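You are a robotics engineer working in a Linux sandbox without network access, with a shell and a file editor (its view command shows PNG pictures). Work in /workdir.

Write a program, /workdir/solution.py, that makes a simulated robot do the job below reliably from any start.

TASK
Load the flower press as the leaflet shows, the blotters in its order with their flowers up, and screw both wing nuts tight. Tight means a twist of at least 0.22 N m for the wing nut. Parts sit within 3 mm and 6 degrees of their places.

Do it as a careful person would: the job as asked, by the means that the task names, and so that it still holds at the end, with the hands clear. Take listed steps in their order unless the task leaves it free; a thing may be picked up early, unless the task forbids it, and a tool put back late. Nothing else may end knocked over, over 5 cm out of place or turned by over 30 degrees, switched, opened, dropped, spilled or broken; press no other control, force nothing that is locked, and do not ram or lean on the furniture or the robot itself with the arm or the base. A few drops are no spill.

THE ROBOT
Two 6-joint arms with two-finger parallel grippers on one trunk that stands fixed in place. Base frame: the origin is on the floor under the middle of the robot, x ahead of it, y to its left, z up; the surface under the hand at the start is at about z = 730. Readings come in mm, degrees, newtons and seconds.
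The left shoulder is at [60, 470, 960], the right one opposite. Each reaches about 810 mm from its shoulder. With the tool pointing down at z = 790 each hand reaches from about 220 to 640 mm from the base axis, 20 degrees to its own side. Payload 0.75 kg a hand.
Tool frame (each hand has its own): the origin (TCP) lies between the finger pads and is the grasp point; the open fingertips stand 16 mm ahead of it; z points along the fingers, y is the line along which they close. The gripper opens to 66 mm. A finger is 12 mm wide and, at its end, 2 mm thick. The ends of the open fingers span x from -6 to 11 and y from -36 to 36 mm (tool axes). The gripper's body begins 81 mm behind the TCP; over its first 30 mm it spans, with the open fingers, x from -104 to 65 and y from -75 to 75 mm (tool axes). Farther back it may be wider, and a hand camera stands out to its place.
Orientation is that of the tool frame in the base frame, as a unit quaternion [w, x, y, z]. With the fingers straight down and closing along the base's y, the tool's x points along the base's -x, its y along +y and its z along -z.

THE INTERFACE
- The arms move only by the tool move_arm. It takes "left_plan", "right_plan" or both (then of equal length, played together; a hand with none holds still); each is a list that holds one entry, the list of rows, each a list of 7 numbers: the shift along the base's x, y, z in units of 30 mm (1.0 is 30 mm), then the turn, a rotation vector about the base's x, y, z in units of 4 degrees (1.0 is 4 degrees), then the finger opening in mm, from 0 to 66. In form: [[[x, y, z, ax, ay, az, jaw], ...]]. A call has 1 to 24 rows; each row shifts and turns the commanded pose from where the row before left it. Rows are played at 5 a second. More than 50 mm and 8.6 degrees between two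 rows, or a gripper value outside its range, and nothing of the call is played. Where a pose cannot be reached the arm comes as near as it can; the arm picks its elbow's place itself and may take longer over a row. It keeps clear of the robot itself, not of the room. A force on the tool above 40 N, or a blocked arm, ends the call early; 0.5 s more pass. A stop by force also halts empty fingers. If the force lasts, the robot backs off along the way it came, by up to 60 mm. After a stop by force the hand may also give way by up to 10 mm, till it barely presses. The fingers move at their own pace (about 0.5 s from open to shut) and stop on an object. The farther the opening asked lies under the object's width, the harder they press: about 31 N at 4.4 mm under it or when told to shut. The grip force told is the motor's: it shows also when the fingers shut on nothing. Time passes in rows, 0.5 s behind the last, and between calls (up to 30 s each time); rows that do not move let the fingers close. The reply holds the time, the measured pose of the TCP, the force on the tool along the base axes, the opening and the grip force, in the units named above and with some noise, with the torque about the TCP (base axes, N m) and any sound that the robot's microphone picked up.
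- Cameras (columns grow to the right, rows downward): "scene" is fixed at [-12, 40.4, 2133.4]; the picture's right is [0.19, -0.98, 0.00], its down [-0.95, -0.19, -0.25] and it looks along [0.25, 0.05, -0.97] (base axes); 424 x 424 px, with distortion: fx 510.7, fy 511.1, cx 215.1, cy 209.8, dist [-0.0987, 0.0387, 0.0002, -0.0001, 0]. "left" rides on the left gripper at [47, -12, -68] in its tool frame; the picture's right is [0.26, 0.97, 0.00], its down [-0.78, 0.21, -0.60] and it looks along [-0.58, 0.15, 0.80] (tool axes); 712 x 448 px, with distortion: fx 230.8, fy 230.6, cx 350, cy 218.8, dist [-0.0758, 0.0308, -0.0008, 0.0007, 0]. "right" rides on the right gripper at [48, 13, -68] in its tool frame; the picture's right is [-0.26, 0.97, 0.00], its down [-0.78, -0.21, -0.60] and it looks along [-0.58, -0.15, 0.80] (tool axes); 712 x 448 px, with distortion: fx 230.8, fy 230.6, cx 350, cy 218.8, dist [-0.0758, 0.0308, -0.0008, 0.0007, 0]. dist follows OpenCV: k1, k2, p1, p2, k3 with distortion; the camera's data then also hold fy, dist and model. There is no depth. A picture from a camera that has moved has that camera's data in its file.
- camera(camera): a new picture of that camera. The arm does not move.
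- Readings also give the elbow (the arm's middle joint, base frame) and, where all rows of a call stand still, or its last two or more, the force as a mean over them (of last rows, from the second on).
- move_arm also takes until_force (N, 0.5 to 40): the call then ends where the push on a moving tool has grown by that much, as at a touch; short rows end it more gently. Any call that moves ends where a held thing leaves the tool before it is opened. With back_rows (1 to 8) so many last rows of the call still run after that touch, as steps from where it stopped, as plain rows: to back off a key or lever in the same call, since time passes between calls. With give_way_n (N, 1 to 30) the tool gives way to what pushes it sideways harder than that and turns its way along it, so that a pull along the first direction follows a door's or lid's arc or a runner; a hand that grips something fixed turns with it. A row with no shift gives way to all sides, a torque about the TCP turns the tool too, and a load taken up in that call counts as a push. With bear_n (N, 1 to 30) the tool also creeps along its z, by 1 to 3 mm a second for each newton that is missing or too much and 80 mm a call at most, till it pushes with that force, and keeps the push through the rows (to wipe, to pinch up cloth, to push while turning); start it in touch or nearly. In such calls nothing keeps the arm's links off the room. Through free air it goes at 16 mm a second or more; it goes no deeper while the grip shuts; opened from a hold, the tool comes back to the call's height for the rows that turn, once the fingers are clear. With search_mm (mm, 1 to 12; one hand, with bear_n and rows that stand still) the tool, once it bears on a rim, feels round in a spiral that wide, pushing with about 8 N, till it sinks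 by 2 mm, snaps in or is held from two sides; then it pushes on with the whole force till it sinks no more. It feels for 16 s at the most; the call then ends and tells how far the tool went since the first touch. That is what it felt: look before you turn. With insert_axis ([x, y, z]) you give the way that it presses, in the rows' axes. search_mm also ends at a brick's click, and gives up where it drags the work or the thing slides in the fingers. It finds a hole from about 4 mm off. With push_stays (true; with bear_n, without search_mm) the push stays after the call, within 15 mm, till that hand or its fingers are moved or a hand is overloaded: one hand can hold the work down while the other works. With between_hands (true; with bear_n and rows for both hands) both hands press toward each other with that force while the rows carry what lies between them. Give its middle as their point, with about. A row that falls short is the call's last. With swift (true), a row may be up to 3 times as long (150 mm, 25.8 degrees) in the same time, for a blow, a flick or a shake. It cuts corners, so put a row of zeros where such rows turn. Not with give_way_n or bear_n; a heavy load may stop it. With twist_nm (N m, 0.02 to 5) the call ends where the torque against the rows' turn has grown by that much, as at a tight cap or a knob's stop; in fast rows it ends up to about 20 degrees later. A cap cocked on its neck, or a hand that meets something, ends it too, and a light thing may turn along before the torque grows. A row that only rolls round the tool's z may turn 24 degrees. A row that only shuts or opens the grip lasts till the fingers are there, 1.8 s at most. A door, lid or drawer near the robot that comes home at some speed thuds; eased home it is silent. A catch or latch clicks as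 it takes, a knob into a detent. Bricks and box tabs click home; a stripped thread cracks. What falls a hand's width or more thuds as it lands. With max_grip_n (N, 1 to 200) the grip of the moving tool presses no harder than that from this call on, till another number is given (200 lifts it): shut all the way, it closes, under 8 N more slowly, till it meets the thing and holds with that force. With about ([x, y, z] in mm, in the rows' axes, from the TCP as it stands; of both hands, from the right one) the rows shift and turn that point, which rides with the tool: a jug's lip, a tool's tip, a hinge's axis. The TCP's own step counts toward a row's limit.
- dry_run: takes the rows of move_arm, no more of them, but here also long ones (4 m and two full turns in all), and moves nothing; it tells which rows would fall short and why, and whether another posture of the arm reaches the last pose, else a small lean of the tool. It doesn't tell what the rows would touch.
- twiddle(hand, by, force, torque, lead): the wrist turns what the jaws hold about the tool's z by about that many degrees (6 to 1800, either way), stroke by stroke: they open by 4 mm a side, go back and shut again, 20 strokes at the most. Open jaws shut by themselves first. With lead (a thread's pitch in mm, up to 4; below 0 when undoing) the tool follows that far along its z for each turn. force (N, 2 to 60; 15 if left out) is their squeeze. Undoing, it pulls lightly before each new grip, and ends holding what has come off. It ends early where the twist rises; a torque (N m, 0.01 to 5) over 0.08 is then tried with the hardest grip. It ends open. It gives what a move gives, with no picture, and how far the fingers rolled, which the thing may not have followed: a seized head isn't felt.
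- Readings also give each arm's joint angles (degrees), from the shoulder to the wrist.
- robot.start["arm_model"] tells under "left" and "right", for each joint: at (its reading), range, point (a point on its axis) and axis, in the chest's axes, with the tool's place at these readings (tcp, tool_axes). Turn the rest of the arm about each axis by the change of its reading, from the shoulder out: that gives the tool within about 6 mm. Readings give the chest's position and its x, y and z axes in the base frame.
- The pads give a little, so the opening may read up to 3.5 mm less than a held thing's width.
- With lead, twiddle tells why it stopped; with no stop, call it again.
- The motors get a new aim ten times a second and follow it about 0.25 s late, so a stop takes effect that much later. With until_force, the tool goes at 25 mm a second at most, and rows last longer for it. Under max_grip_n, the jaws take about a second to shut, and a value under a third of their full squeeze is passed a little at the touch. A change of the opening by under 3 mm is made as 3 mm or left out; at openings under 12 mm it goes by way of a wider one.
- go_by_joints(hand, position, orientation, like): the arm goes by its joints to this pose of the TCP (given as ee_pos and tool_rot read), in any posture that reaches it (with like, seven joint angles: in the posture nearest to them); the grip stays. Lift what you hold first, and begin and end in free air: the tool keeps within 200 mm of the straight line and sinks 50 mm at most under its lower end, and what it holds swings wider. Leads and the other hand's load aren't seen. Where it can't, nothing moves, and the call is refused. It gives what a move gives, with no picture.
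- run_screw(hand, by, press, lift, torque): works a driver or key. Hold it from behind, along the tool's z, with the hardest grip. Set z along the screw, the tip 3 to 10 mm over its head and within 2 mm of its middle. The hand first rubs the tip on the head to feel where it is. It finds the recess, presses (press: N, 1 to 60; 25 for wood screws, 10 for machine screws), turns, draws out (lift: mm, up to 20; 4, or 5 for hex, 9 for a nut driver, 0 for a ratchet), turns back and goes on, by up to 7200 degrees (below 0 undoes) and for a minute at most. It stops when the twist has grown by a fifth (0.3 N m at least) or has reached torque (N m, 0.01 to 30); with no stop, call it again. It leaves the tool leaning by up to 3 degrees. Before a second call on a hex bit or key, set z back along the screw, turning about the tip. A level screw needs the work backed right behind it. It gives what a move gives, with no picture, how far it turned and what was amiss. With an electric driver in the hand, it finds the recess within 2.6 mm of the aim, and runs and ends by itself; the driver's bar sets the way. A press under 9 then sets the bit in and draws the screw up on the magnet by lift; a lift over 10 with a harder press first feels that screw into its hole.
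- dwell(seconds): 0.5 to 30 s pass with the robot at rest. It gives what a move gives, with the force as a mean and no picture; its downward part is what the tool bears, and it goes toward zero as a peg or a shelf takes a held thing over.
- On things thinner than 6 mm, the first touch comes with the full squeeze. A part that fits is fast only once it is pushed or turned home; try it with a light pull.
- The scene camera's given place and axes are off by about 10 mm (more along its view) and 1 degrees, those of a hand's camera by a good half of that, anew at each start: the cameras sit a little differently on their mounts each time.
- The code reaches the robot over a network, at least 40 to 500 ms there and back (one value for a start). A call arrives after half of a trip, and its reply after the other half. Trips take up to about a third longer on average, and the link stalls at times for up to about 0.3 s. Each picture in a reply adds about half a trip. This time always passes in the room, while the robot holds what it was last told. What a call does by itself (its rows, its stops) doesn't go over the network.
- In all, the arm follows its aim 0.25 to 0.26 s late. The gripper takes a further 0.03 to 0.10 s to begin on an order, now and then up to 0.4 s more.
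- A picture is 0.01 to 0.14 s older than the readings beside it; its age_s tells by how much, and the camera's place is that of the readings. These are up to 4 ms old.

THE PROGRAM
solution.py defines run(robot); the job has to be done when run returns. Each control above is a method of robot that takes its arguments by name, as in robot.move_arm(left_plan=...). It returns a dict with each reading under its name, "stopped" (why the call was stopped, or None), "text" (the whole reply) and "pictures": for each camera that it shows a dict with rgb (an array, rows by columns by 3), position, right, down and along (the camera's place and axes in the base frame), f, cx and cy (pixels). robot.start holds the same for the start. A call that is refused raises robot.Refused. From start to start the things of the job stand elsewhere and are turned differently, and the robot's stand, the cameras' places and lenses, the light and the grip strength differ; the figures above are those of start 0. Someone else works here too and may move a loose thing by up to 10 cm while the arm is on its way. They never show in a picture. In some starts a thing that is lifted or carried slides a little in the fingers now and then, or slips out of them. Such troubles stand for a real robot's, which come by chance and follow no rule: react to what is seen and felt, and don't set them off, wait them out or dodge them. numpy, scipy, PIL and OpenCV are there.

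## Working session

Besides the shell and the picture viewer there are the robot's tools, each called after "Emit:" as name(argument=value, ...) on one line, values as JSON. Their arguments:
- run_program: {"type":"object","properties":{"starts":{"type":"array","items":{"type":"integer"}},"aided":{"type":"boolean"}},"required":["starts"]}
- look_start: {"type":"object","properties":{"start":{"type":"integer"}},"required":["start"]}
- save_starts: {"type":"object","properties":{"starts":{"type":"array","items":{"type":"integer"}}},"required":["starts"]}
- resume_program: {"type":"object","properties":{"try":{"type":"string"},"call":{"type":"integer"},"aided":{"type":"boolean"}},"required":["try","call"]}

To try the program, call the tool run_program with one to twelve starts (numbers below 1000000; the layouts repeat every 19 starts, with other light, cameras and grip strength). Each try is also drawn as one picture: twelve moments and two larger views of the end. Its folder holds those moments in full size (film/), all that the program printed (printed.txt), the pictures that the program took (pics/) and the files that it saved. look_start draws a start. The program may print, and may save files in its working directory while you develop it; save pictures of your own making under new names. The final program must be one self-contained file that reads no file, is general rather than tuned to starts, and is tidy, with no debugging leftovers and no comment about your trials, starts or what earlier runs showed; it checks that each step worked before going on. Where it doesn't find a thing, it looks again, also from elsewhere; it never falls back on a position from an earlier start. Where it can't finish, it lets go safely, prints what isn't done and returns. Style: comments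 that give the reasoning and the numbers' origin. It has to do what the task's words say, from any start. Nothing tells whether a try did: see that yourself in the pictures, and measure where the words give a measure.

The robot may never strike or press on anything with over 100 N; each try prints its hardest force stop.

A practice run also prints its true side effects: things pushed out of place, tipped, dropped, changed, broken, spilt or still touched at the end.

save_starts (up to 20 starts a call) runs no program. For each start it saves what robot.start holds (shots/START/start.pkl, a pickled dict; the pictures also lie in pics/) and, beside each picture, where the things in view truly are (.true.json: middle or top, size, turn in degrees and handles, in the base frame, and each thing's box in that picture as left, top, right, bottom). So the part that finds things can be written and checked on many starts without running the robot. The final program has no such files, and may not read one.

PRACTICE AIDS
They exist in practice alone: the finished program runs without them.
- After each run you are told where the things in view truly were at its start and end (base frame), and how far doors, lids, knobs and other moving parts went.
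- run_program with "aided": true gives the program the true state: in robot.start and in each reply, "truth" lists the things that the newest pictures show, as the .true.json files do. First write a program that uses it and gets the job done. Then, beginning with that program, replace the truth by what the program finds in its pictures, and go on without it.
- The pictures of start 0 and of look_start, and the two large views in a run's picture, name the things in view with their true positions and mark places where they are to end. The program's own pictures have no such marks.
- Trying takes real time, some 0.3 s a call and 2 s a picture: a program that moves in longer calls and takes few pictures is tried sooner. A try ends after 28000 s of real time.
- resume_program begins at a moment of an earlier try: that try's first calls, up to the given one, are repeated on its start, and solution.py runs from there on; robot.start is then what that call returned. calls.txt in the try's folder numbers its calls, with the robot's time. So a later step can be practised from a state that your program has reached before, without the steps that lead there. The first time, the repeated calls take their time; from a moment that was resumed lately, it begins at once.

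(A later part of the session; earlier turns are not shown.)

View /workdir/tmp/t396.png

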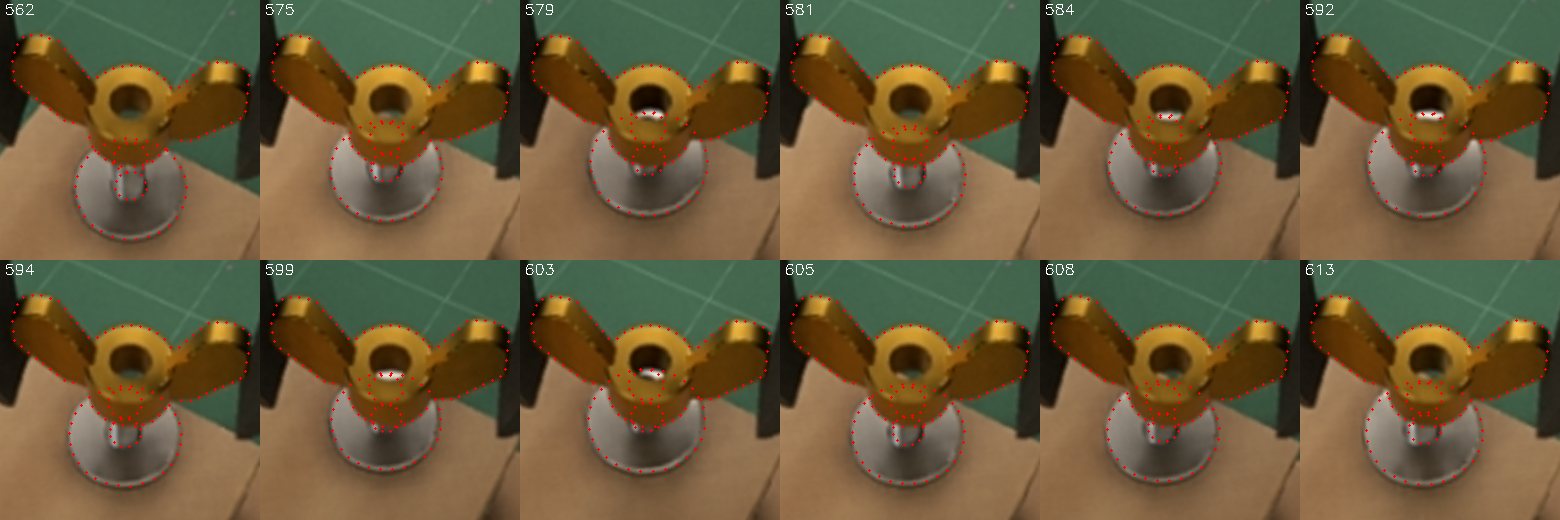

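```bash
cd /workdir; ls src; wc -l src/*; cat build.sh; cat dev/ed.py
```

```text
00_doc.py
10_geom.py
20_vision.py
25_mat.py
30_chain.py
35_calib.py
40_arm.py
45_room.py
50_parts.py
52_overview.py
55_leaflet.py
60_bench.py
70_stack.py
72_nuts.py
74_press.py
76_screw.py
90_run.py
    15 src/00_doc.py
   102 src/10_geom.py
   326 src/20_vision.py
    95 src/25_mat.py
    60 src/30_chain.py
   101 src/35_calib.py
   291 src/40_arm.py
    79 src/45_room.py
   259 src/50_parts.py
   117 src/52_overview.py
    57 src/55_leaflet.py
   322 src/60_bench.py
   181 src/70_stack.py
   264 src/72_nuts.py
    80 src/74_press.py
   120 src/76_screw.py
    32 src/90_run.py
  2501 total
#!/bin/bash
# build.sh            : final solution.py (src without #DEV lines)
# build.sh dev files  : src + harness + dev files
cd /workdir
if [ $# -eq 0 ]; then cat src/*.py | grep -v '#DEV' > solution.py; else cat src/*.py dev/harness.py "$@" > solution.py; fi
python3 -m py_compile solution.py && wc -l solution.py
def sub(f,a,b,n=1):
    f='/workdir/src/'+f if '/' not in f else f
    s=open(f).read();assert s.count(a)==n,(f,a,s.count(a));open(f,'w').write(s.replace(a,b))
def between(f,a,b,new):
    f='/workdir/src/'+f if '/' not in f else f
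    s=open(f).read();i=s.index(a);j=s.index(b,i) if b else len(s);open(f,'w').write(s[:i]+new+s[j:])
```

```bash
cd /workdir; cat src/7*.py
```

```text
# ---------------------------------------------------------------- stacking the sheets and the washers

def read_order(bench):
    """The blotters' order, from the leaflet."""
    left, right = bench.arms
    eyes = (left, (-20, 110, 280)), (right, (-20, -60, 280)), (left, (20, 20, 250)), (right, (20, -150, 250))
    for arm, eye in eyes:
        T = reading_pose(arm, np.array(eye, float))
        if arm.reaches(T):
            bench.work_with(arm)
            bench.travel(arm, T)
            view = arm.look()
            order = read_leaflet(view)
            note("leaflet", arm.hand, order, view.dbg[:3]) #DEV
            if order:
                return order
    raise Trouble("the leaflet can't be read")


def sheet_seat(press, sheet):
    """The sheet's pose on the bolts at any height, lying the way round that it does."""
    flip = 0 if sheet.T[:3, 1] @ press.T[:3, 1] > 0 else 180
    return lambda height: press.T @ pose(rot(EZ * flip), height * EZ)


def plan_sheet(bench, sheet, obstacles):
    """The arm and the grip that reach both the sheet and the press.

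    The grip is across the sheet near one end, from where the camera sees both holes. For a far press it lies
    nearer the end and the hand leans back; close to the robot's platform the hand tilts away from that.
    Where something crowds the sheet, the fingers open less or take it farther along.
    """
    seat, options = sheet_seat(bench.press, sheet), []
    squeeze = 31 if sheet.kind == "top board" else 15  # card mustn't buckle
    tilts = (0, 3, -3, 6, -6, 9, -9) if sheet.place[2] > LOW_THINGS / 2 else (0,)  # on the mat both tips must be down
    offsets = {55: 0, 66: 3, 78: 7, 20: 60, -20: 110, -55: 160}  # from its middle, with their prices
    for arm, offset, lean, tilt, narrower in product(bench.arms, offsets, range(0, 43, 3), tilts, (0, 8)):
        end = np.sign(sheet.T[:3, 1] @ (arm.shoulder - bench.press.place))
        depth = min(sheet.thick / 2 + 3.5, 7) + 0.2 * abs(tilt)
        T = grasp(np.array([0, end * offset, sheet.thick / 2]), end * EY, depth, lean, tilt)
        cost = lean + 4 * abs(tilt) + 8 * narrower + offsets[offset]
        cost += 0.05 * norm(sheet.place - arm.shoulder) + bench.misgiving(sheet.T @ T)
        options.append((cost, arm, Grip(T, OPEN - narrower, 2 * SHEET_HALF[0], squeeze)))
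    for _, arm, grip in sorted(options, key=lambda option: option[0]):
        T = grip.on(sheet)
        if (has_room(arm, T, grip.opening, obstacles) and arm.reaches(T, MAX_STRETCH - 5)
                and has_room(arm, seat(bench.press.top) @ grip.T, OPEN, bench.press.bolts())
                and arm.reaches(seat(BOLT_TOP) @ grip.T, MAX_STRETCH - 5)):
            return arm, grip
    return None


def carry_to_bolts(bench, arm, seat):
    """Stop short of the press to see where it is, since the load will hide it, and go on to just over the bolts."""
    part = arm.held
    aside = -(85 if isinstance(part, Sheet) else 45) * bench.press.T[:3, 0]
    bench.travel(arm, aloft(shifted(seat(BOLT_TOP) @ inv(part.in_hand), aside), part))
    bench.see_press(bench.see_held(arm))
    arm.move(*(seat(BOLT_TOP + height) @ inv(part.in_hand) for height in (20, 7)), speed=25)
    bench.see_held(arm)


def take_loose(bench, kind, goal, plan):
    """Pick up the loose part of a kind that is nearest its goal and within reach.

    plan(bench, part, obstacles) gives the arm and the grip. If loose things lie so close that they leave no room,
    the fingers pass nearer to them: at worst they push them aside.
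    """
    parts = sorted((part for part in bench.loose if part.kind == kind), key=lambda part: norm(part.place - goal))
    for leeway, part in product((0, 3.5, 7), parts):
        found = plan(bench, part, bench.obstacles(part, leeway))
        if found:
            arm, grip = found
            note("take", kind, arm.hand, part.place, grip.T[:3, 3], grip.T[:3, 2], leeway) #DEV
            bench.pick(arm, part, grip)
            bench.loose.remove(part)
            return arm, part
    raise Trouble(f"no {kind} is within reach" if parts else f"no {kind} is in sight")


def add_layer(bench, sheet):
    bench.layers.append(sheet)
    bench.press.top += sheet.thick


def slide_on_sheet(bench, arm):
    """Thread the held sheet on, take it down to the stack and let go."""
    sheet, press = arm.held, bench.press
    seat = sheet_seat(press, sheet)

    def lower(height, speed):
        # The fingertips stand out below the sheet; they pass beside the stack, but would land on the base.
        arm.move(tips_over(seat(height) @ inv(sheet.in_hand), [arm.opening], BASE_TOP + 0.7), speed=speed)

    carry_to_bolts(bench, arm, seat)
    bench.thread(arm, seat, (0.7, 0.7, 2.5, 0.7, 1, 0.45), lambda: lower(BOLT_TOP - 9, 6))
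    add_layer(bench, sheet)
    lower(press.top - sheet.thick, 8)
    bench.see_held(arm)
    note("  bottom", sheet.place[2] - press.top + sheet.thick) #DEV
    bench.release(arm)


def kind_on_top(press, view):
    top = shifted(press.T, press.top * EZ)
    if view.shows(apply(top, box_corners((22, 44), 0, 0)), press).all():
        return sheet_kind(lambda points: view.sample(view.project(apply(top, points))))
    return None


def load_sheet(bench, kind, level):
    """Put a sheet of this kind on the stack, as its layer number level."""
    press, views = bench.press, bench.overview.views

    def is_on_top():
        shown = [kind_on_top(press, view) for view in views]
        note("  on top", shown, sheet_kind.dbg) #DEV
        return shown.count(kind) > sum(other not in (kind, None) for other in shown)

    if len(bench.layers) == level:
        sheet = Sheet(kind, shifted(press.T, press.top * EZ))
        if bench.has_fallen_on(sheet) and is_on_top():
            add_layer(bench, sheet)
        else:
            arm, _ = take_loose(bench, kind, press.place, plan_sheet)
            slide_on_sheet(bench, arm)
            views = [arm.look()]
    if not is_on_top():
        raise Trouble(f"the {kind} isn't on top of the stack")


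def plan_washer(bench, washer, obstacles, end):
    """The arm, the grip across the washer's bar, and the washer's turn on the bolt."""
    press, options = bench.press, []
    turns = (0, 180, -25, 25, 155, 205) if washer.place[2] > BAR_TOP / 2 else range(0, 360, 30)
    for arm, turn, lean, tilt in product(bench.arms, turns, range(0, 41, 4), (0, 4, -4, 8, -8)):
        T = grasp(Washer.THICK / 2 * EZ, rot(EZ * turn) @ EY, 4, lean, tilt)
        inward = arm.shoulder - washer.place
        cost = lean + 3 * abs(tilt) + 0.2 * norm(inward) + 0.1 * angle_between(washer.T[:3, :3] @ T[:3, 0], inward)
        cost += 0.2 * norm(arm.shoulder - press.bolt(end)) + 0.4 * abs(wrap(turn, 180))
        options.append((cost + bench.misgiving(washer.T @ T), arm, Grip(T, 36, 2 * Washer.RADIUS)))
    for _, arm, grip in sorted(options, key=lambda option: option[0]):
        turn = heading(arm.shoulder - press.bolt(end)) - heading(grip.T[:3, 0])  # the camera towards the shoulder
        T = pose(rot(EZ * turn), press.bolt(end)) @ grip.T
        if (has_room(arm, grip.on(washer), grip.opening, obstacles)
                and has_room(arm, T, grip.opening, [press.stack()]) and arm.reaches(T, MAX_STRETCH - 5)):
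            washer.turn = turn
            return arm, grip
    return None


def load_washer(bench, end):
    """Put a washer over the bolt at one end. It is let go there: it would jam if the hand led it down."""
    press, views = bench.press, bench.overview.views

    def seat(height):
        return pose(rot(EZ * washer.turn), press.bolt(end, height))

    def push_on():
        if washer.height_over_bolts() > -3:
            arm.dip(washer.height_over_bolts() + 4.5)

    if bench.has_fallen_on(Washer(pose(np.eye(3), press.bolt(end, press.top)))):
        bench.washers.add(end)
    if end not in bench.washers:
        arm, washer = take_loose(bench, "washer", press.bolt(end), partial(plan_washer, end=end))
        carry_to_bolts(bench, arm, seat)
        bench.thread(arm, seat, (0.6, 0.6, 3, 2, 2, 3), push_on)
        bench.washers.add(end)
        bench.release(arm)
        views = [arm.look()]
    seated = Washer(pose(np.eye(3), press.bolt(end, press.top)))
    seated.see(views)
    note("  washer", seated.place - press.bolt(end, press.top), seated.seen, seated.expected) #DEV
    keep("washer", views, seated) #DEV
    if seated.share < 0.4 or norm(seated.place - press.bolt(end, press.top)) > 3:
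        if len(bench.washers) + sum(part.kind == "washer" for part in bench.loose) > 2:
            bench.washers.remove(end)
        raise Trouble("the washer isn't on the top board")


# ---------------------------------------------------------------- bringing a wing nut to its bolt
# A nut lies on its side, but has to be turned with the hand upright. So it is first stood up on a bare spot:
# a hand that leans one way as it takes it and the other way as it puts it down turns it by a right angle.

# Where a nut can be taken: a point, the line across it, its width there, and a price for a poorer hold.
NUT_HOLDS = [*((np.array([0, side * y, z]), rot(EX * -31 * side) @ EY, 9.5, price)  # one wing by its edges
               for side in (-1, 1) for y, z, price in ((11, 12, 0), (13, 15.4, 6))),
             *((np.array([0, side * 13, 14]), EX, 3.6, 0) for side in (-1, 1)),  # or by its faces
             (np.array([0, 0, 15]), EY, 35.2, 20),  # both wing tips
             *((np.array([x, 0, 4.4]), EZ, 8.7, 10) for x in (-5, 5)),  # the hub by its ends, clear of the wings
             *((np.array([0, 0, 4.4]), rot(EZ * turn) @ EX, 14.0, 10) for turn in (0, -30, 30))]  # or by its sides


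def screwing_arm(bench, end, press=None, stretch=MAX_STRETCH - 2):
    """The arm that can work upright over the bolt at this end, or None."""
    T = pose(DOWN, (press or bench.press).bolt(end, BOLT_TOP + 15))
    arm = min(bench.arms, key=lambda arm: arm.stretch(T))
    return arm if arm.stretch(T) < stretch else None


def nut_grips(nut):
    """Ways to take a nut as it lies, each with its price.

    The pads should lie flat on it. Where room or reach forbid that they may be a little askew: the nut yields.
    """
    for (point, across, width, price), side in product(NUT_HOLDS, (-1, 1)):
        closing = side * nut.T[:3, :3] @ across
        slope = angle_between(closing, -EZ) - 90
        if abs(slope) < 33:
            price += max(abs(slope) - 20, 0)  # the lower finger then has little room
            for lean, tilt, turn in product(range(-48, 49, 4), (0, -7, 7, -14, 14), (0, -12, 12)):
                T = grasp(apply(nut.T, point), rot(EZ * turn) @ np.cross(EZ, closing), 4.5, lean, tilt - slope)
                grip = Grip(inv(nut.T) @ T, width + 10, width)
                lost = grip.on(nut)[2, 3] - T[2, 3]  # of the pads' depth, because the floor is in the way
                if lost < 4.5:
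                    yield price + 1.5 * abs(tilt) + 1.5 * abs(turn) + 4 * lost + 0.1 * abs(lean), grip


def snags(nut, grip):
    """Whether a finger would meet the nut anywhere but on its pad, as it comes down or closes."""
    points = np.vstack([7 * ring(24) + z * EZ for z in (0, 3, 6, 8.7)] + nut.solids[1:])
    points = np.vstack([apply(inv(shifted(grip.on(nut), rise * EZ)) @ nut.T, points) for rise in (0, 3, 6, 10)])
    x, y, back = points[:, 0], abs(points[:, 1]), TIP_Z - points[:, 2]
    return ((back > 0.5) & (x > TIP_X[0] - 0.35 * back) & (x < TIP_X[1] + 0.25 * back)
            & (y > grip.width / 2 + 2.5) & (y < grip.opening / 2 + TIP_THICK + 0.45 * back + 1)).any()


def upright_grip(arm, nut, obstacles):
    """The grip on a standing nut's wing tips with the tool's axis along the thread, or None."""
    grips = [Grip(grasp(side * PAD_X * EX + 14 * EZ, side * EX, 7), 50, 35.2) for side in (-1, 1)]
    grips = [grip for grip in grips if has_room(arm, grip.on(nut), grip.opening, obstacles)]
    return min(grips, key=lambda grip: abs(arm.wound(grip.on(nut))), default=None)


class NutMove:
    """Plans to move a nut to a bare spot, on its way to the bolt at one end.

    The aim is to "stand" it where the bolt's arm can take it upright; or to "lay" it as it lies, but where and
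    turned so that it can then be stood up; or failing both, just to "shift" it and see how it comes to rest.
    """

    GOOD = 40  # the price of a sound plan; one for a nut that lies handy is about 25
    PATIENCE = 40  # seconds of computing for one aim: there are millions of grips, spots and turns to try

    def __init__(self, bench, nut, end, deadline=None):
        self.bench, self.nut, self.end, self.deadline = bench, nut, end, deadline
        self.attitude = nut.T[:3, :3]
        self.obstacles = bench.obstacles(but=nut)
        grips = [(price + bench.misgiving(nut.T @ grip.T), grip) for price, grip in nut_grips(nut)]
        self.grips = sorted(grips, key=lambda option: option[0])
        spots = level_grid(MAT_HALF - 40, 32.5, 0).reshape(-1, 3)
        bare = bench.overview.at(bench.overview.elbow_room, spots) > 28
        bare &= ~covers(bench.press.T, BASE_HALF + 40, spots)
        self.spots = np.array(sorted(spots[bare], key=lambda spot: norm(spot - bench.press.bolt(end)))).reshape(-1, 3)
        self.stretches = {arm: np.array([arm.stretch(pose(DOWN, spot + 20 * EZ)) for spot in self.spots])
                          for arm in bench.arms}
        self.next_moves = {}  # whether the nut can be stood up from a pose that it may be laid in

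    def in_time(self, renew=False):
        if renew:
            self.deadline = time.process_time() + self.PATIENCE
        return time.process_time() < self.deadline

    def spots_for(self, arm, aim):
        """Spots near the bolt that this arm reaches, leaning a little; first those that the bolt's arm reaches too.

        A standing nut is of use only where that arm can be upright.
        """
        near = self.stretches[arm] < MAX_STRETCH + 40
        beyond = self.stretches[screwing_arm(self.bench, self.end)] - MAX_STRETCH
        if aim == "stand":
            return self.spots[near & (beyond < 0)][:25]
        return np.vstack([self.spots[near & (beyond < 40)][:20], self.spots[near & (beyond >= 40)]])[:25]

    def leads_on(self, T):
        """Whether there is a sound plan to stand the nut up once it is laid in this pose."""
        key = T.round(2).tobytes()
        if key not in self.next_moves:
            deadline = min(self.deadline, time.process_time() + self.PATIENCE / 5)
            self.next_moves[key] = NutMove(self.bench, Nut(T), self.end, deadline).plan("stand", self.GOOD, first=True)
        return self.next_moves[key]

    def rests(self, in_hand, aim):
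        """(price, pose at the origin) for letting go of the held nut, with the hand clear of the mat."""
        if aim == "stand":  # it may lean by 20 degrees, which keeps the hand higher: it topples only beyond 40
            attitudes = [(lean, rot(unit(np.cross(EZ, in_hand[2, :3])) * lean)) for lean in (0, 5, 10, 15, 20)]
< truncated lines 288-335 >
...  if (any(price + more < limit for more, _ in self.rests(in_hand, aim))
                    and has_room(arm, T, grip.opening, self.obstacles)):
                found = self.place(arm, in_hand, aim)
                if found and price + found[0] < limit:
                    best, limit = (arm, grip), price + found[0]
        self.dbg = limit #DEV
        return best

    def carry_out(self):
        """Stand the nut up, or else bring it to where that goes well. Returns where it is then."""
        aims = [("stand", self.GOOD + 5), ("lay", 35), ("stand", 80), ("lay", 120), ("shift", 120)]
        for aim, limit in aims if self.attitude[2, 2] > -0.5 else aims[-1:]:  # one on its head has to topple first
            self.in_time(renew=True)
            plan = self.plan(aim, limit, first=aim != "stand")
            if plan:
                arm, grip = plan
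                note("move nut", aim, arm.hand, "%.0f" % self.dbg, grip.width, "lean %.0f" % angle_between(grip.on(self.nut)[:3, 2], -EZ)) #DEV
                self.bench.pick(arm, self.nut, grip)
                # It never sits in the fingers quite as planned.
                self.in_time(renew=True)
                found = self.place(arm, self.nut.in_hand, aim) or self.place(arm, self.nut.in_hand, "shift")
                if found is None:
                    raise Trouble("the wing nut sits askew in the fingers")
                note("  to", "%.0f" % found[0], found[1][:3, 3], found[1][2, :3], arm.joints_for(found[1] @ inv(self.nut.in_hand))) #DEV
                self.bench.set_down(arm, found[1])
                return apply(found[1], NUT_MIDDLE)
        raise Trouble("the wing nut is out of reach")


def look_for_nut(bench, place):
    """Look at a place from close by and from two sides. Returns the nut there, or None."""
    arm = min(bench.arms, key=lambda arm: norm(place - arm.shoulder))
    bench.work_with(arm)
    views = []
    # Near the robot's platform the camera has to be on the far side, or the platform's edge hides the place.
    yaws = (0, -70) if apply(inv(arm.base), place)[0] > PLATFORM[:, 0].max() + 55 else (-115, -185)
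    # Glare and shade depend on the viewpoint, so later attempts differ.
    farther, aside = 20 * (bench.attempt // 3), (0, 20, -20)[bench.attempt % 3]
    for distance, yaw in zip((165, 150), yaws):
        T = arm.viewpoint(place, distance + farther, (yaw + aside) * arm.side)
        if T is not None and arm.reaches(aloft(T), MAX_STRETCH + 10):
            T = aloft(T)
            try:
                bench.travel(arm, T if off_platform(arm, T, OPEN) else shifted(T, 20 * EZ), OPEN)
            except OutOfReach:  # close to its own shoulder; the view from where it has got to may still do
                pass
            views.append(bench.look(arm))
    nut = recognise_nut(views, place)
    note("  nut?", place.round(), nut and (nut.place, nut.T[2, :3], "%.2f" % nut.share)) #DEV
    keep("nut", views, *([nut] if nut else [])) #DEV
    return nut


def fetch_nut(bench):
    """Find a nut and take it upright by its wing tips. Returns the arm, and the end whose bolt it is for."""
    nut = None
    while nut is None:
        if not bench.nut_places:
            raise Trouble("no wing nut is in sight")
        # The farther one goes first: the hand has to lean low over the bolts for it.
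        distances = [min(norm(place - arm.shoulder) for arm in bench.arms) for place in bench.nut_places]
        nut = look_for_nut(bench, bench.nut_places.pop(np.argmax(distances[:2 - len(bench.nuts)])))
    end = min((end for end in ENDS if end not in bench.nuts), key=lambda end: norm(nut.place - bench.press.bolt(end)))
    arm = screwing_arm(bench, end)
    for _ in range(5):
        grip = nut.stands and upright_grip(arm, nut, bench.obstacles(but=nut))
        if grip:
            bench.pick(arm, nut, grip)
            return arm, end
        nut = look_for_nut(bench, NutMove(bench, nut, end).carry_out())
        if nut is None:
            raise Trouble("the wing nut isn't where it was put")
    raise Trouble("the wing nut won't stand")


def start_nut(bench, count):
    """Set a nut on a free bolt, so that there are count of them, and give it a first turn."""
    for end in ENDS:
        nut = Nut(pose(np.eye(3), bench.press.bolt(end, THREAD_TOP)))
        if end not in bench.nuts and bench.has_fallen_on(nut, range(0, 180, 10)):
            bench.nuts[end] = nut
    if len(bench.nuts) >= count:
        return
    bring_within_reach(bench)
    arm, end = fetch_nut(bench)
    nut, press = arm.held, bench.press

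    def wound(yaw):
        return arm.wound(pose(rot(EZ * yaw), press.bolt(end)) @ inv(nut.in_hand))

    def seat(height):
        return pose(rot(EZ * yaw), press.bolt(end, height))

    def turn_on(angle):
        arm.bear(2)
        arm.roll(angle, 16)

    yaw = min(range(0, 360, 5), key=lambda yaw: abs(wound(yaw) - 160))
    try:
        carry_to_bolts(bench, arm, seat)
        # The nut slides down the bolt's plain end as it begins to turn.
        bench.thread(arm, seat, (0.6, 0.6, 3, 1, 1, 5), lambda: turn_on(80))
        turn_on(arm.wound() + 160)
        bench.see_held(arm)
        note("  started", nut.place - press.bolt(end)) #DEV
    finally:
        if nut.threaded:  # the thread tells its height best: the fingers may have slid down the wings
            bench.nuts[end] = Nut(pose(rot(EZ * heading(nut.T[:3, 0])), press.bolt(end, THREAD_TOP)))
    bench.release(arm)


# ---------------------------------------------------------------- sliding the press
# Where the press stands far off, no arm reaches one of its bolts upright. It is then drawn nearer by its
# top board, whose holes take the bolts along, and slid back in the end.

def sweep_is_bare(bench, goal):
    """Whether the base meets nothing on its way to a pose."""
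    press, overview = bench.press, bench.overview
    outline = level_grid(BASE_HALF + 6, 4, 0).reshape(-1, 3)
    points = np.vstack([apply(moved(press.T, share * gap(goal, press.T)), outline) for share in (0.25, 0.5, 0.75, 1)])
    points = points[~covers(press.T, BASE_HALF + 9, points)]
    return (overview.at(overview.elbow_room, points) > 0).all()


def slide_press(bench, goal):
    options = []
    for arm, side, offset, lean in product(bench.arms, (-1, 1), (0, 25), range(0, 41, 4)):
        T = grasp(np.array([0, side * offset, bench.press.top - 3]), side * EY, 5, lean)  # in the press's frame
        options.append((lean + 0.3 * offset + 0.1 * arm.stretch(bench.press.T @ T), arm, T))
    for _, arm, grip in sorted(options, key=lambda option: option[0]):
        if all(has_room(arm, T @ grip, OPEN, Press(T).bolts(bench.nuts)) and arm.stretch(T @ grip) < MAX_STRETCH - 8
               for T in (bench.press.T, goal)):
            break
    else:
        raise Trouble("the press is out of reach")
    note("slide", arm.hand, grip[:3, 3], gap(goal, bench.press.T)) #DEV
    press = bench.press
    bench.work_with(arm)
    bench.travel(arm, aloft(shifted(press.T @ grip, -60 * press.T[:3, 0])), OPEN)
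    arm.restate()
    bench.see_press(bench.look(arm))
    bench.travel(arm, shifted(press.T @ grip, 15 * EZ))
    bench.look(arm)
    arm.move(press.T @ grip, speed=12)
    arm.settle(press.T @ grip, (1.5, 3, 1.5, 1.5, 1.5, 1.5))
    arm.grip(0, 31)
    if abs(arm.opening - 2 * SHEET_HALF[0]) > 5:
        raise Trouble("the fingers missed the top board")
    grip = inv(press.T) @ arm.tool
    arm.move(goal @ grip, speed=8)
    # The drag holds the soft arm back by some millimetres; aim that much farther.
    arm.move(moved(goal @ grip, gap(goal @ grip, arm.tool) * [1, 1, 0, 0, 0, 1]), speed=8)
    arm.grip(OPEN)
    press.T = arm.tool @ inv(grip)
    press.T = pose(rot(EZ * heading(press.T[:3, 0])), press.place * [1, 1, 0])
    bench.travel(arm, aloft(shifted(arm.tool, -60 * press.T[:3, 0])))
    bench.see_press(bench.look(arm))


def bring_within_reach(bench):
    """Slide the press, if need be and by as little as will do, till both bolts can be worked upright."""
    if all(screwing_arm(bench, end) for end in ENDS):
        return
    steps = product(range(-70, 1, 7), range(-70, 71, 7), range(-28, 29, 4))
    for x, y, turn in sorted(steps, key=lambda step: norm(step[:2]) + 0.9 * abs(step[2])):
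        goal = moved(bench.press.T, np.array([x, y, 0, 0, 0, turn], float))
        if all(screwing_arm(bench, end, Press(goal), MAX_STRETCH - 12) for end in ENDS) and sweep_is_bare(bench, goal):
            slide_press(bench, goal)
            bench.survey()
            if all(screwing_arm(bench, end) for end in ENDS):
                return
            break
    raise Trouble("a bolt is out of reach")


def slide_back(bench):
    """Bring the press back to where it stood at the start; screwing also shifts it a little.

    All loose things are on its bolts by now, so the way that it came is still free.
    """
    bench.survey()
    for slides_left in (3, 2, 1, 0):
        astray = gap(bench.press_home, bench.press.T)
        slack = 1 if slides_left else 2
        if norm(astray[:2]) < 2 * slack and abs(astray[5]) < 1.5 * slack:
            return
        if slides_left:
            slide_press(bench, bench.press_home)
    raise Trouble("the press doesn't stay in its place")


# ---------------------------------------------------------------- screwing a nut down
# The fingers take the hub and lie against the wings, so they can't slip round; the wrist turns half a
# turn, opens and goes back. The thread has a pitch of 1 mm.

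# The twist is read from the motors, with 0.05 N m of friction and 0.04 of noise in it; the job asks for 0.22 N m.
TIGHT = 0.32  # N m, over what a free nut reads
SNUG = 0.12
WRIST_END = -165.0  # of its range of 175 degrees


def see_on_bolt(bench, arm, end):
    """Fit the press and the nut on its bolt. The press may have turned along with the nut, about that bolt."""
    nut, press, view = bench.nuts[end], bench.press, bench.look(arm)
    rest, bolt = press.T, pose(np.eye(3), end * BOLT_Y * EY)
    fit_from(press, (rest @ bolt @ pose(rot(EZ * -turn)) @ inv(bolt) for turn in range(0, 41, 4)),
             lambda: press.see([view]), 0.8)
    note("  press", press.place[:2], "%.1f" % heading(press.T[:3, 0]), press.seen, press.expected, view.locked) #DEV
    if press.seen < 15 or press.share < 0.6:
        press.T = rest
    yaw, place = heading(nut.T[:3, 0]), press.bolt(end, nut.place[2])
    fit_from(nut, (pose(rot(EZ * (yaw + turn)), place) for turn in sorted(range(-90, 90, 10), key=abs)),
             lambda: refit([view], nut, (6, 3, 2), spread([1.5, 1.5, 0.7], [0.5, 0.5, 8])), 0.7)
    note("  on bolt", nut.place - bench.press.bolt(end, bench.press.top + Washer.THICK), "%.0f %.2f" % (heading(nut.T[:3, 0]), nut.share)) #DEV
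    if nut.share < 0.4:
        keep("on bolt", [view], nut) #DEV
        nut.T = pose(rot(EZ * yaw), place)
        raise Trouble("the wing nut isn't on its bolt")


def hub_pose(arm, nut):
    """The tool over the hub, turned 22 degrees on so that its pads already touch the wings; the wrist wound back."""
    grip = grasp(np.array([PAD_X, 0, 4.3]), EX, 0)
    poses = [pose(rot(EZ * (heading(nut.T[:3, 0]) + turn)), nut.place) @ grip for turn in (68, 248)]
    return min(poses, key=lambda T: abs(arm.wound(T) - 78))


def twist(arm):
    """The twist on the tool, as a mean over a moment's rest."""
    arm.send([[0, 0, 0, 0, 0, 0, arm.jaw]] * 4)
    return float(arm.reply[f"{arm.hand}_ft_torque"][2])


def run_down(arm, nut):
    """Half a turn, or less if the nut meets its washer. A light push keeps the thread from lifting the press."""
    arm.bear(1)
    wound = arm.wound() #DEV
    nut.seated = bool(arm.roll(min(180, arm.wound() - WRIST_END), 14, twist_nm=SNUG))
    if not nut.seated:
        nut.free_twists.append(twist(arm))
    note("  stroke", "%.0f" % (wound - arm.wound()), nut.seated, arm.reply[f"{arm.hand}_ft_torque"][2], arm.reply[f"{arm.hand}_contact_force"], "tips %.1f" % (arm.tool[2, 3] - 74)) #DEV


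def tighten(arm, nut, washer_top):
    """Turn on by 6 degrees at a time, which adds some 0.05 N m, till two readings in a row say that it is tight.

    The hand bears down meanwhile, or the press would turn along on the mat. That may make the fingers slip
    down the hub; on the washer their friction would pass for twist, so they then have to take hold anew.
    """
    twists, push = [0.0, 0.0], 4
    arm.bear(push)
    for _ in range(60):
        if arm.wound() <= WRIST_END or push >= 14:
            break
        arm.roll(6, 2)
        twists.append(twist(arm) - np.median(nut.free_twists))
        note("    step %.0f %.2f" % (arm.wound(), arm.reply[f"{arm.hand}_ft_torque"][2]), arm.reply[f"{arm.hand}_contact_force"], "tips %.1f" % (arm.tool[2, 3] - 74)) #DEV
        if arm.tool[2, 3] - TIP_Z < washer_top + 1:
            break
        now = np.mean(twists[-2:])
        if now >= TIGHT:
            nut.tight = True
            print(f"A wing nut is tight, at {now:.2f} N m.")
            break
        if len(twists) > 7 and now < SNUG / 2:  # it still turns freely
            nut.seated = False
            break
        if len(twists) > 5 and SNUG < now < np.mean(twists[-5:-3]) + 0.05:  # the press turns along
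            push += 3
            arm.bear(push)


def screw_down(bench, end, finish):
    """Turn the nut at this end down to its washer and, to finish, tight."""
    arm, nut = screwing_arm(bench, end, stretch=MAX_STRETCH + 8), bench.nuts[end]
    if arm is None:
        raise Trouble("a bolt is out of reach")
    if nut.tight:
        return
    bench.work_with(arm)
    nut.T = pose(nut.T[:3, :3], bench.press.bolt(end, nut.place[2]))  # the press has shifted since
    bench.travel(arm, aloft(hub_pose(arm, nut)), 50)
    arm.restate()
    see_on_bolt(bench, arm, end)
    arm.move(shifted(hub_pose(arm, nut), 25 * EZ))
    see_on_bolt(bench, arm, end)
    arm.move(hub_pose(arm, nut), speed=10)
    for _ in range(24):  # 5 mm of thread take 11 strokes
        see_on_bolt(bench, arm, end)
        if nut.tight if finish else nut.seated:
            bench.travel(arm, aloft(arm.tool))
            return
        arm.roll(arm.wound() - arm.wound(hub_pose(arm, nut)), 22)
        arm.settle(hub_pose(arm, nut), (1.2, 1.5, 1.5, 1.5, 1.5, 6))
        arm.grip(0, 31)
        wound, before = arm.wound(), arm.tool
        if 9 < arm.opening < 18:  # or else the fingers have missed the hub
            if nut.seated:
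                tighten(arm, nut, bench.press.top + Washer.THICK)
            else:
                run_down(arm, nut)
        else: note("TROUBLE (mild) hub missed", arm.opening) #DEV
        turned = wound - arm.wound()
        nut.T = pose(rot(EZ * (heading(nut.T[:3, 0]) - turned)), nut.place - turned / 360 * EZ)
        bench.press.T = shifted(bench.press.T, gap(arm.tool, before)[:3] * [1, 1, 0])  # as it has dragged the hand
        arm.grip(50)
        if arm.adrift:
            arm.restate()
    raise Trouble("the wing nut doesn't get tight")
```

```bash
cd /workdir; cat src/60_bench.py src/90_run.py
```

```text
# ---------------------------------------------------------------- getting about, looking round, taking hold

ATTEMPTS = 8


class Bench:
    """The two arms, and what is known of the things before them."""

    def __init__(self, robot):
        self.robot = robot
        mat = find_mat(View(robot.start["pictures"]["scene"]))
        if mat is None:
            raise Trouble("the mat isn't in sight")
        self.arms = [Arm(robot, hand, inv(mat)) for hand in HANDS]
        self.press = self.overview = None
        self.press_home = None  # the press's pose at the start
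        self.loose = []  # the sheets and washers that still lie about
        self.nut_places = []
        self.layers, self.washers, self.nuts = [], set(), {}  # what is on the bolts, the last two by the press's end
        self.attempt = 0  # at the present step; all but the first begin with a survey
        self.missed = []  # tool poses in which a part wasn't got hold of

    # ---- getting about

    def travel(self, arm, goal, jaw=None):
        """Go to a pose in free air. If the robot finds the way too close to itself, go higher."""
        try:
            self.pass_over(arm, goal, jaw, 0)
        except OutOfReach:
            note("TROUBLE (mild) out of reach") #DEV
            self.pass_over(arm, goal, jaw, 50)

    def pass_over(self, arm, goal, jaw, extra):
        """Go up, over everything on the mat with extra millimetres to spare, and straight down."""
        start, end = (aloft(T, arm.held) for T in (arm.tool, goal))
        start, end = (shifted(T, extra * EZ) if arm.reaches(shifted(T, extra * EZ)) else T for T in (start, end))
        path = arm.line(arm.q, start) if start[2, 3] > arm.tool[2, 3] + 3 else [arm.q]
        if arm.adrift:
            arm.follow(path)
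            arm.restate()
            path = [arm.q]
        for bow in range(0, 121, 30):
            over = arm.swing(path[-1], arm.joints_for(end), bow)
            if all(lowest(T, arm.held) > SAFE_Z - 8 and before_leaflet(T, OPEN) for T in map(arm.tool_at, over[::2])):
                break
        down = arm.line(over[-1], goal) if end[2, 3] > goal[2, 3] else []
        arm.follow(path[1:] + over + down, jaw)

    def park(self, arm):
        """Up and out to its own end of the mat, clear of the other arm."""
        goal = pose(rot(EZ * -90 * arm.side) @ DOWN, [-40, arm.side * 420, 210])
        if norm(goal[:3, 3] - arm.tool[:3, 3]) > 40:
            self.travel(arm, goal)

    def work_with(self, arm):
        for other in self.arms:
            if other is not arm:
                self.park(other)

    # ---- looking round

    def survey_poses(self, arm):
        """Viewpoints over this arm's half of the mat; each attempt has its own, as glare and shade may hide a thing."""
        aside = min(self.attempt, 1) * 35 * rot(EZ * 137 * self.attempt) @ EY
        spots = ((-110, 200, 330, 0), (80, 200, 300, 0), (0, 280, 260, -90), (-110, 50, 270, -90))
        poses = [arm.viewpoint(aside + [x, y * arm.side, 0], distance, yaw * arm.side) for x, y, distance, yaw in spots]
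        return [T for T in poses if T is not None]

    def survey(self):
        """Look over the whole mat. The first time, the same pictures calibrate the arms."""
        views = []
        for arm in sorted(self.arms, key=lambda arm: arm.side * arm.tool[1, 3]):  # the one nearer the middle first
            self.work_with(arm)
            pictures = []
            for T in self.survey_poses(arm):
                self.travel(arm, T, OPEN)
                pictures.append(arm.still_snapshot())
            if arm.calibrated:
                views += [arm.look(picture) for picture in pictures]
                continue
            views += arm.calibrate(pictures + [self.robot.start["pictures"][arm.hand]])
            for other in self.arms:
                if not other.calibrated:
                    other.base = arm.base
        self.take_stock(views)

    def take_stock(self, views):
        press = Overview(views).press(self.press)
        if press is None:
            raise Trouble("the press isn't in sight")
        if self.press is None:
            self.press_home = press.T
        else:
            press.top = self.press.top
        self.press = press
        for view in views:
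            for corners in [press.stack()] + (press.bolts(self.nuts) if self.nuts else []):
                view.add_screen(corners, press)
        overview = self.overview = Overview(views)
        clear = ~covers(press.T, BASE_HALF + 3, overview.points)
        sheets = overview.sheets(clear)
        for sheet in sheets:
            clear &= ~covers(sheet.T, SHEET_HALF + 4, overview.points)
        self.loose = sheets + overview.washers(clear)
        self.nut_places = overview.brass(clear)
        note("stock", press.place[:2], [(p.kind[:2], *p.place.round().astype(int).tolist()) for p in self.loose], np.round(self.nut_places).tolist()) #DEV
        keep("survey", views, press, *self.loose) #DEV

    def look(self, arm):
        view = arm.look()
        if self.press.top > BASE_TOP:
            view.add_screen(self.press.stack())
        return view

    def see_press(self, view, glimpse=False):
        """Fit the press anew. In a glimpse from close by, too little of it may show for that."""
        before = self.press.T
        self.press.see([view])
        note("  press", self.press.place[:2], "%.1f" % heading(self.press.T[:3, 0]), self.press.seen, self.press.expected, view.locked) #DEV
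        keep("press", [view], self.press) #DEV
        if self.press.seen < (15 if glimpse else 10) or self.press.share < 0.5:
            self.press.T = before
            if not glimpse:
                raise Trouble("the press isn't where it was")

    def see_part(self, arm, part, glimpse=False):
        """Fit a loose part anew. In a glimpse from close by, the fingers and their shade may hide it."""
        view, before = self.look(arm), part.T
        part.see([view])
        note("  part", part.place, part.T[2, :2], part.seen, part.expected, view.locked) #DEV
        keep("part", [view], part) #DEV
        if part.expected < 20 or part.share < 0.5:
            part.T = before
            # With 32 samples, over half of a nut or a washer is in view. Deep shade may still drown its edges.
            if part.expected >= 32 and not glimpse and not part.fills_place(view):
                raise Trouble(f"the {part.kind} isn't where it was")

    def see_held(self, arm, glimpse=False):
        """Measure how the held part sits. Between the pads it can slide and pivot, at times a good way.

        A glimpse counts only if the part shows well, and can't fail: the robot itself reports a part that drops.
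        """
        view = self.look(arm)
        part, tool, fits = arm.held, arm.tool, []
        to_part = lever(part.place - tool[:3, 3]) @ both_axes(tool)
        weight = np.linalg.inv(to_part @ spread([2, 0.6, 1], [1, 3, 0.7]) @ to_part.T)
        sight = np.r_[unit(part.place - view.eye), 0, 0, 0]
        for scale, reaches in ((1, (4, 3, 2)), (2, (14, 8, 4, 2)), (4, (30, 20, 14, 8, 4, 2))):
            part.T = tool @ part.in_hand
            refit([view], part, reaches, np.linalg.inv(weight / scale ** 2 + part.ranged * 400 * np.outer(sight, sight)))
            fits.append((part.share - 0.03 * scale, part.T))
            if part.share > 0.85:
                break
        share, T = max(fits, key=lambda found: found[0])
        part.T = T if share > (0.6 if glimpse else 0.35) else tool @ part.in_hand
        note("  held", gap(inv(tool) @ T, part.in_hand), "%.2f" % share, len(fits), part.expected, view.locked) #DEV
        keep("held", [view], part) #DEV
        if part.T is not T and not glimpse:
            raise Trouble(f"the {part.kind} isn't in the fingers as it was")
        part.in_hand = inv(tool) @ part.T
        return view

    def has_fallen_on(self, part, turns=(0,)):
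        """Whether a part shows in its pose on the bolts after a mishap: one that slips out over them may drop on."""
        if not self.attempt:
            return False
        seat = part.T
        fit_from(part, (seat @ pose(rot(EZ * turn)) for turn in turns), lambda: part.see(self.overview.views), 0.7)
        note("  fallen on?", part.kind, part.place - seat[:3, 3], part.seen, part.expected) #DEV
        return part.share > 0.45 and norm(part.place - seat[:3, 3]) < 3.5

    def obstacles(self, but=None, leeway=0):
        """The press, and the loose things but one, these taken smaller all round by a leeway."""
        nuts = [place + box_corners((18 - 2 * leeway,) * 2, -7, 13) for place in self.nut_places[:2 - len(self.nuts)]
                if but is None or norm((place - but.place)[:2]) > 20]
        parts = [apply(part.T, part.extent() - leeway * np.sign(part.extent()) * [1, 1, 0])
                 for part in self.loose if part is not but]
        return self.press.solids(self.nuts) + parts + nuts

    # ---- taking hold and letting go

    def misgiving(self, T):
        """A price on a grip like one that has missed, so that another is tried."""
        steps = [gap(T, other) for other in self.missed]
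        return 30 * sum(norm(step[:3]) < 10 and norm(step[3:]) < 20 for step in steps)

    def pick(self, arm, part, grip):
        """Take a part, looking at it again and again on the way down, and lift it."""
        self.missed.append(grip.on(part))
        self.work_with(arm)
        self.travel(arm, aloft(grip.on(part)), grip.opening)
        arm.restate()
        for height in (22, 0):
            self.see_part(arm, part, glimpse=not height and at_rim(part.place))  # from low down, the rim may hide it
            goal = shifted(grip.on(part), height * EZ)
            arm.move(goal, speed=25 if height else 12)
            arm.settle(goal, (1.5, 1.5, 3 if height else 1.5, 1.2, 1.2, 2))
        if goal[2, 3] > (part.T @ grip.T)[2, 3] + 1:  # it lies so low that the fingertips have to touch the floor
            arm.dip(arm.tool[2, 3] - goal[2, 3] + 2.5)
        self.see_part(arm, part, glimpse=True)
        note("  at grip", gap(inv(part.T) @ arm.tool, inv(part.T) @ grip.on(part))) #DEV
        arm.grip(0, grip.squeeze)
        note("  opening", arm.opening) #DEV
        if not max(grip.width - 4, 1) < arm.opening < grip.width + 3:
            arm.grip(grip.opening)
            raise Trouble(f"the fingers missed the {part.kind}")
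        self.missed.pop()
        # The fingers have drawn it into their middle.
        arm.held, part.origin, part.grip = part, part.T, grip
        part.in_hand = inv(arm.tool) @ part.T
        part.in_hand[1, 3] -= (inv(arm.tool) @ grip.on(part))[1, 3]
        arm.move(shifted(arm.tool, 12 * EZ), aloft(arm.tool, part), speed=25)
        self.see_held(arm, glimpse=True)

    def release(self, arm):
        """Open, back off along the fingers and rise."""
        arm.grip(arm.held.grip.opening)
        part, arm.held = arm.held, None
        part.in_hand = None
        back = shifted(arm.tool, 6 * EZ - 20 * arm.tool[:3, 2])
        arm.move(back, speed=12)
        arm.move(aloft(arm.tool))

    def set_down(self, arm, place):
        """Put the held part down in a pose, pressing it on lightly so that it doesn't fall."""
        part = arm.held
        self.travel(arm, shifted(place @ inv(part.in_hand), 15 * EZ))
        self.see_held(arm, glimpse=True)
        goal = tips_over(place @ inv(part.in_hand), [arm.opening])
        arm.settle(arm.above(goal, 4), (2, 2, 1.5, 2, 2, 4))
        arm.dip(arm.tool[2, 3] - goal[2, 3] + 1.5)
        keep("down", [self.look(arm)], part) #DEV
        self.release(arm)

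    def thread(self, arm, seat, tolerance, push_on):
        """Bring the held part's holes over the bolts; seat(height) is its pose there.

        There is a millimetre of play, and moves land as far off. So the hand hovers,
        corrects, and dips; if the part then sits on the bolts' ends, it rises and tries again, a little
        to one side, mostly along the fingers' width, which the camera tells least well.
        """
        part = arm.held

        def hover(nudge):
            goal = seat(BOLT_TOP - 0.7) @ inv(part.in_hand)
            goal = shifted(goal, rot(EZ * heading(goal[:3, 0]))[:, :2] @ nudge)
            arm.settle(arm.above(goal, 5), tolerance, seat(BOLT_TOP)[:3, 3], 12, dipping=True)

        for nudge in ((0, 0), (0, 0), (0.8, 0), (-0.8, 0), (0, 0.7), (0, -0.7), (1.6, 0), (-1.6, 0)):
            hover(nudge)
            self.see_held(arm)
            hover(nudge)
            part.T = arm.tool @ part.in_hand
            note("  hover", (apply(part.T, part.holes) - apply(seat(BOLT_TOP), part.holes)).ravel()) #DEV
            for _ in range(2):
                arm.dip(part.height_over_bolts() + 3)
                view = self.see_held(arm)
                note("  down", (apply(part.T, part.holes) - apply(seat(BOLT_TOP), part.holes)).ravel()) #DEV
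                if angle_between(part.T[:3, 2], EZ) > 20:
                    raise Trouble(f"the {part.kind} has tipped in the fingers")
                if part.height_over_bolts() < 1:
                    break
            if len(part.holes) == 1 and part.height_over_bolts() > 0.3:
                # It must be sitting on the bolt's end, and so be farther from the camera than it looks.
                sight = part.place - view.eye
                part.T = shifted(part.T, -part.height_over_bolts() * sight / sight[2])
                part.in_hand, part.ranged = inv(arm.tool) @ part.T, True
            if part.height_over_bolts() < -1:
                push_on()
                self.see_held(arm)
                note("  pushed", (apply(part.T, part.holes) - apply(seat(BOLT_TOP), part.holes)).ravel()) #DEV
                if part.height_over_bolts() < -part.sure_depth and angle_between(part.T[:3, 2], EZ) < 25:
                    part.threaded = True
                    return
            arm.dip(min(part.height_over_bolts(), 0) - 5)
            self.see_press(self.see_held(arm), glimpse=True)
        raise Trouble(f"the {part.kind} doesn't go over the bolts")

    def free_hands(self):
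        """Put back what a hand still holds, unless it is on the bolts already, and rise."""
        for arm in self.arms:
            if arm.held:
                arm.grip(arm.jaw)
                part = arm.held
                if arm.opening > 1 and not part.threaded:
                    # One that has tipped is put down with the hand as it was taken; the floor then rights it.
                    as_taken = part.origin @ part.grip.T @ part.in_hand
                    try:
                        self.set_down(arm, part.origin if norm(gap(as_taken, part.origin)[3:]) < 20 else as_taken)
                    except Trouble as trouble:
                        print(f"Putting a part back: {trouble}.")
            if arm.held:
                self.release(arm)
            elif arm.jaw < 10:
                arm.grip(50)
            self.travel(arm, aloft(arm.tool))

    def persist(self, step, *details):
        """Try a step till it works; after a mishap, free the hands and look at everything afresh."""
        for self.attempt in range(ATTEMPTS):
            try:
                if self.attempt or self.press is None:
                    self.free_hands()
                    self.survey()
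                return step(self, *details)
            except (Trouble, self.robot.Refused) as trouble:
                note("TROUBLE", trouble) #DEV
                if self.attempt == ATTEMPTS - 1:
                    raise
                print(f"Looking again, because {trouble}.")


class Grip:
    """A way to take a part: the tool's pose in its frame, how wide to open, what to expect, and how hard to press."""

    def __init__(self, T, opening, width, squeeze=31):
        self.T, self.opening, self.width, self.squeeze = T, opening, width, squeeze

    def on(self, part):
        return tips_over(part.T @ self.T, (self.opening, self.width))


# ---------------------------------------------------------------- the job

def plan_steps(blotters):
    """The leaflet's steps: (what it gets done, function, its details)."""
    kinds = [kind for blotter in blotters for kind in ("card", blotter)] + ["card", "top board"]
    steps = [(f"laying layer {level + 1}, the {kind}", load_sheet, kind, level) for level, kind in enumerate(kinds)]
    steps += [(f"putting on the {side} washer", load_washer, end) for side, end in zip(HANDS, ENDS)]
    steps += [("looking for the wing nuts", Bench.survey)]
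    steps += [(f"setting on wing nut {count}", start_nut, count) for count in (1, 2)]
    # Both are run down before either is tightened, so that the top board stays level.
    steps += [(f"running the {side} nut down", screw_down, end, False) for side, end in zip(HANDS, ENDS)]
    steps += [(f"tightening the {side} nut", screw_down, end, True) for side, end in zip(HANDS[::-1], ENDS[::-1])]
    return steps + [("sliding the press back", slide_back)]


def run(robot):
    to_do, bench = [("reading the leaflet and all that it shows",)], None
    try:
        bench = Bench(robot)
        to_do = plan_steps(bench.persist(read_order))
        while to_do:
            bench.persist(*to_do[0][1:])
            to_do.pop(0)
    except Exception as trouble:  # whatever it was, the hands still have to let go safely
        print(f"Stopped because {trouble}. Not done: {'; '.join(step[0] for step in to_do)}.")
    if bench:
        try:
            bench.free_hands()
            for arm in bench.arms:
                bench.park(arm)
        except (Trouble, robot.Refused) as trouble:
            print(f"The hands may not be clear: {trouble}.")
```

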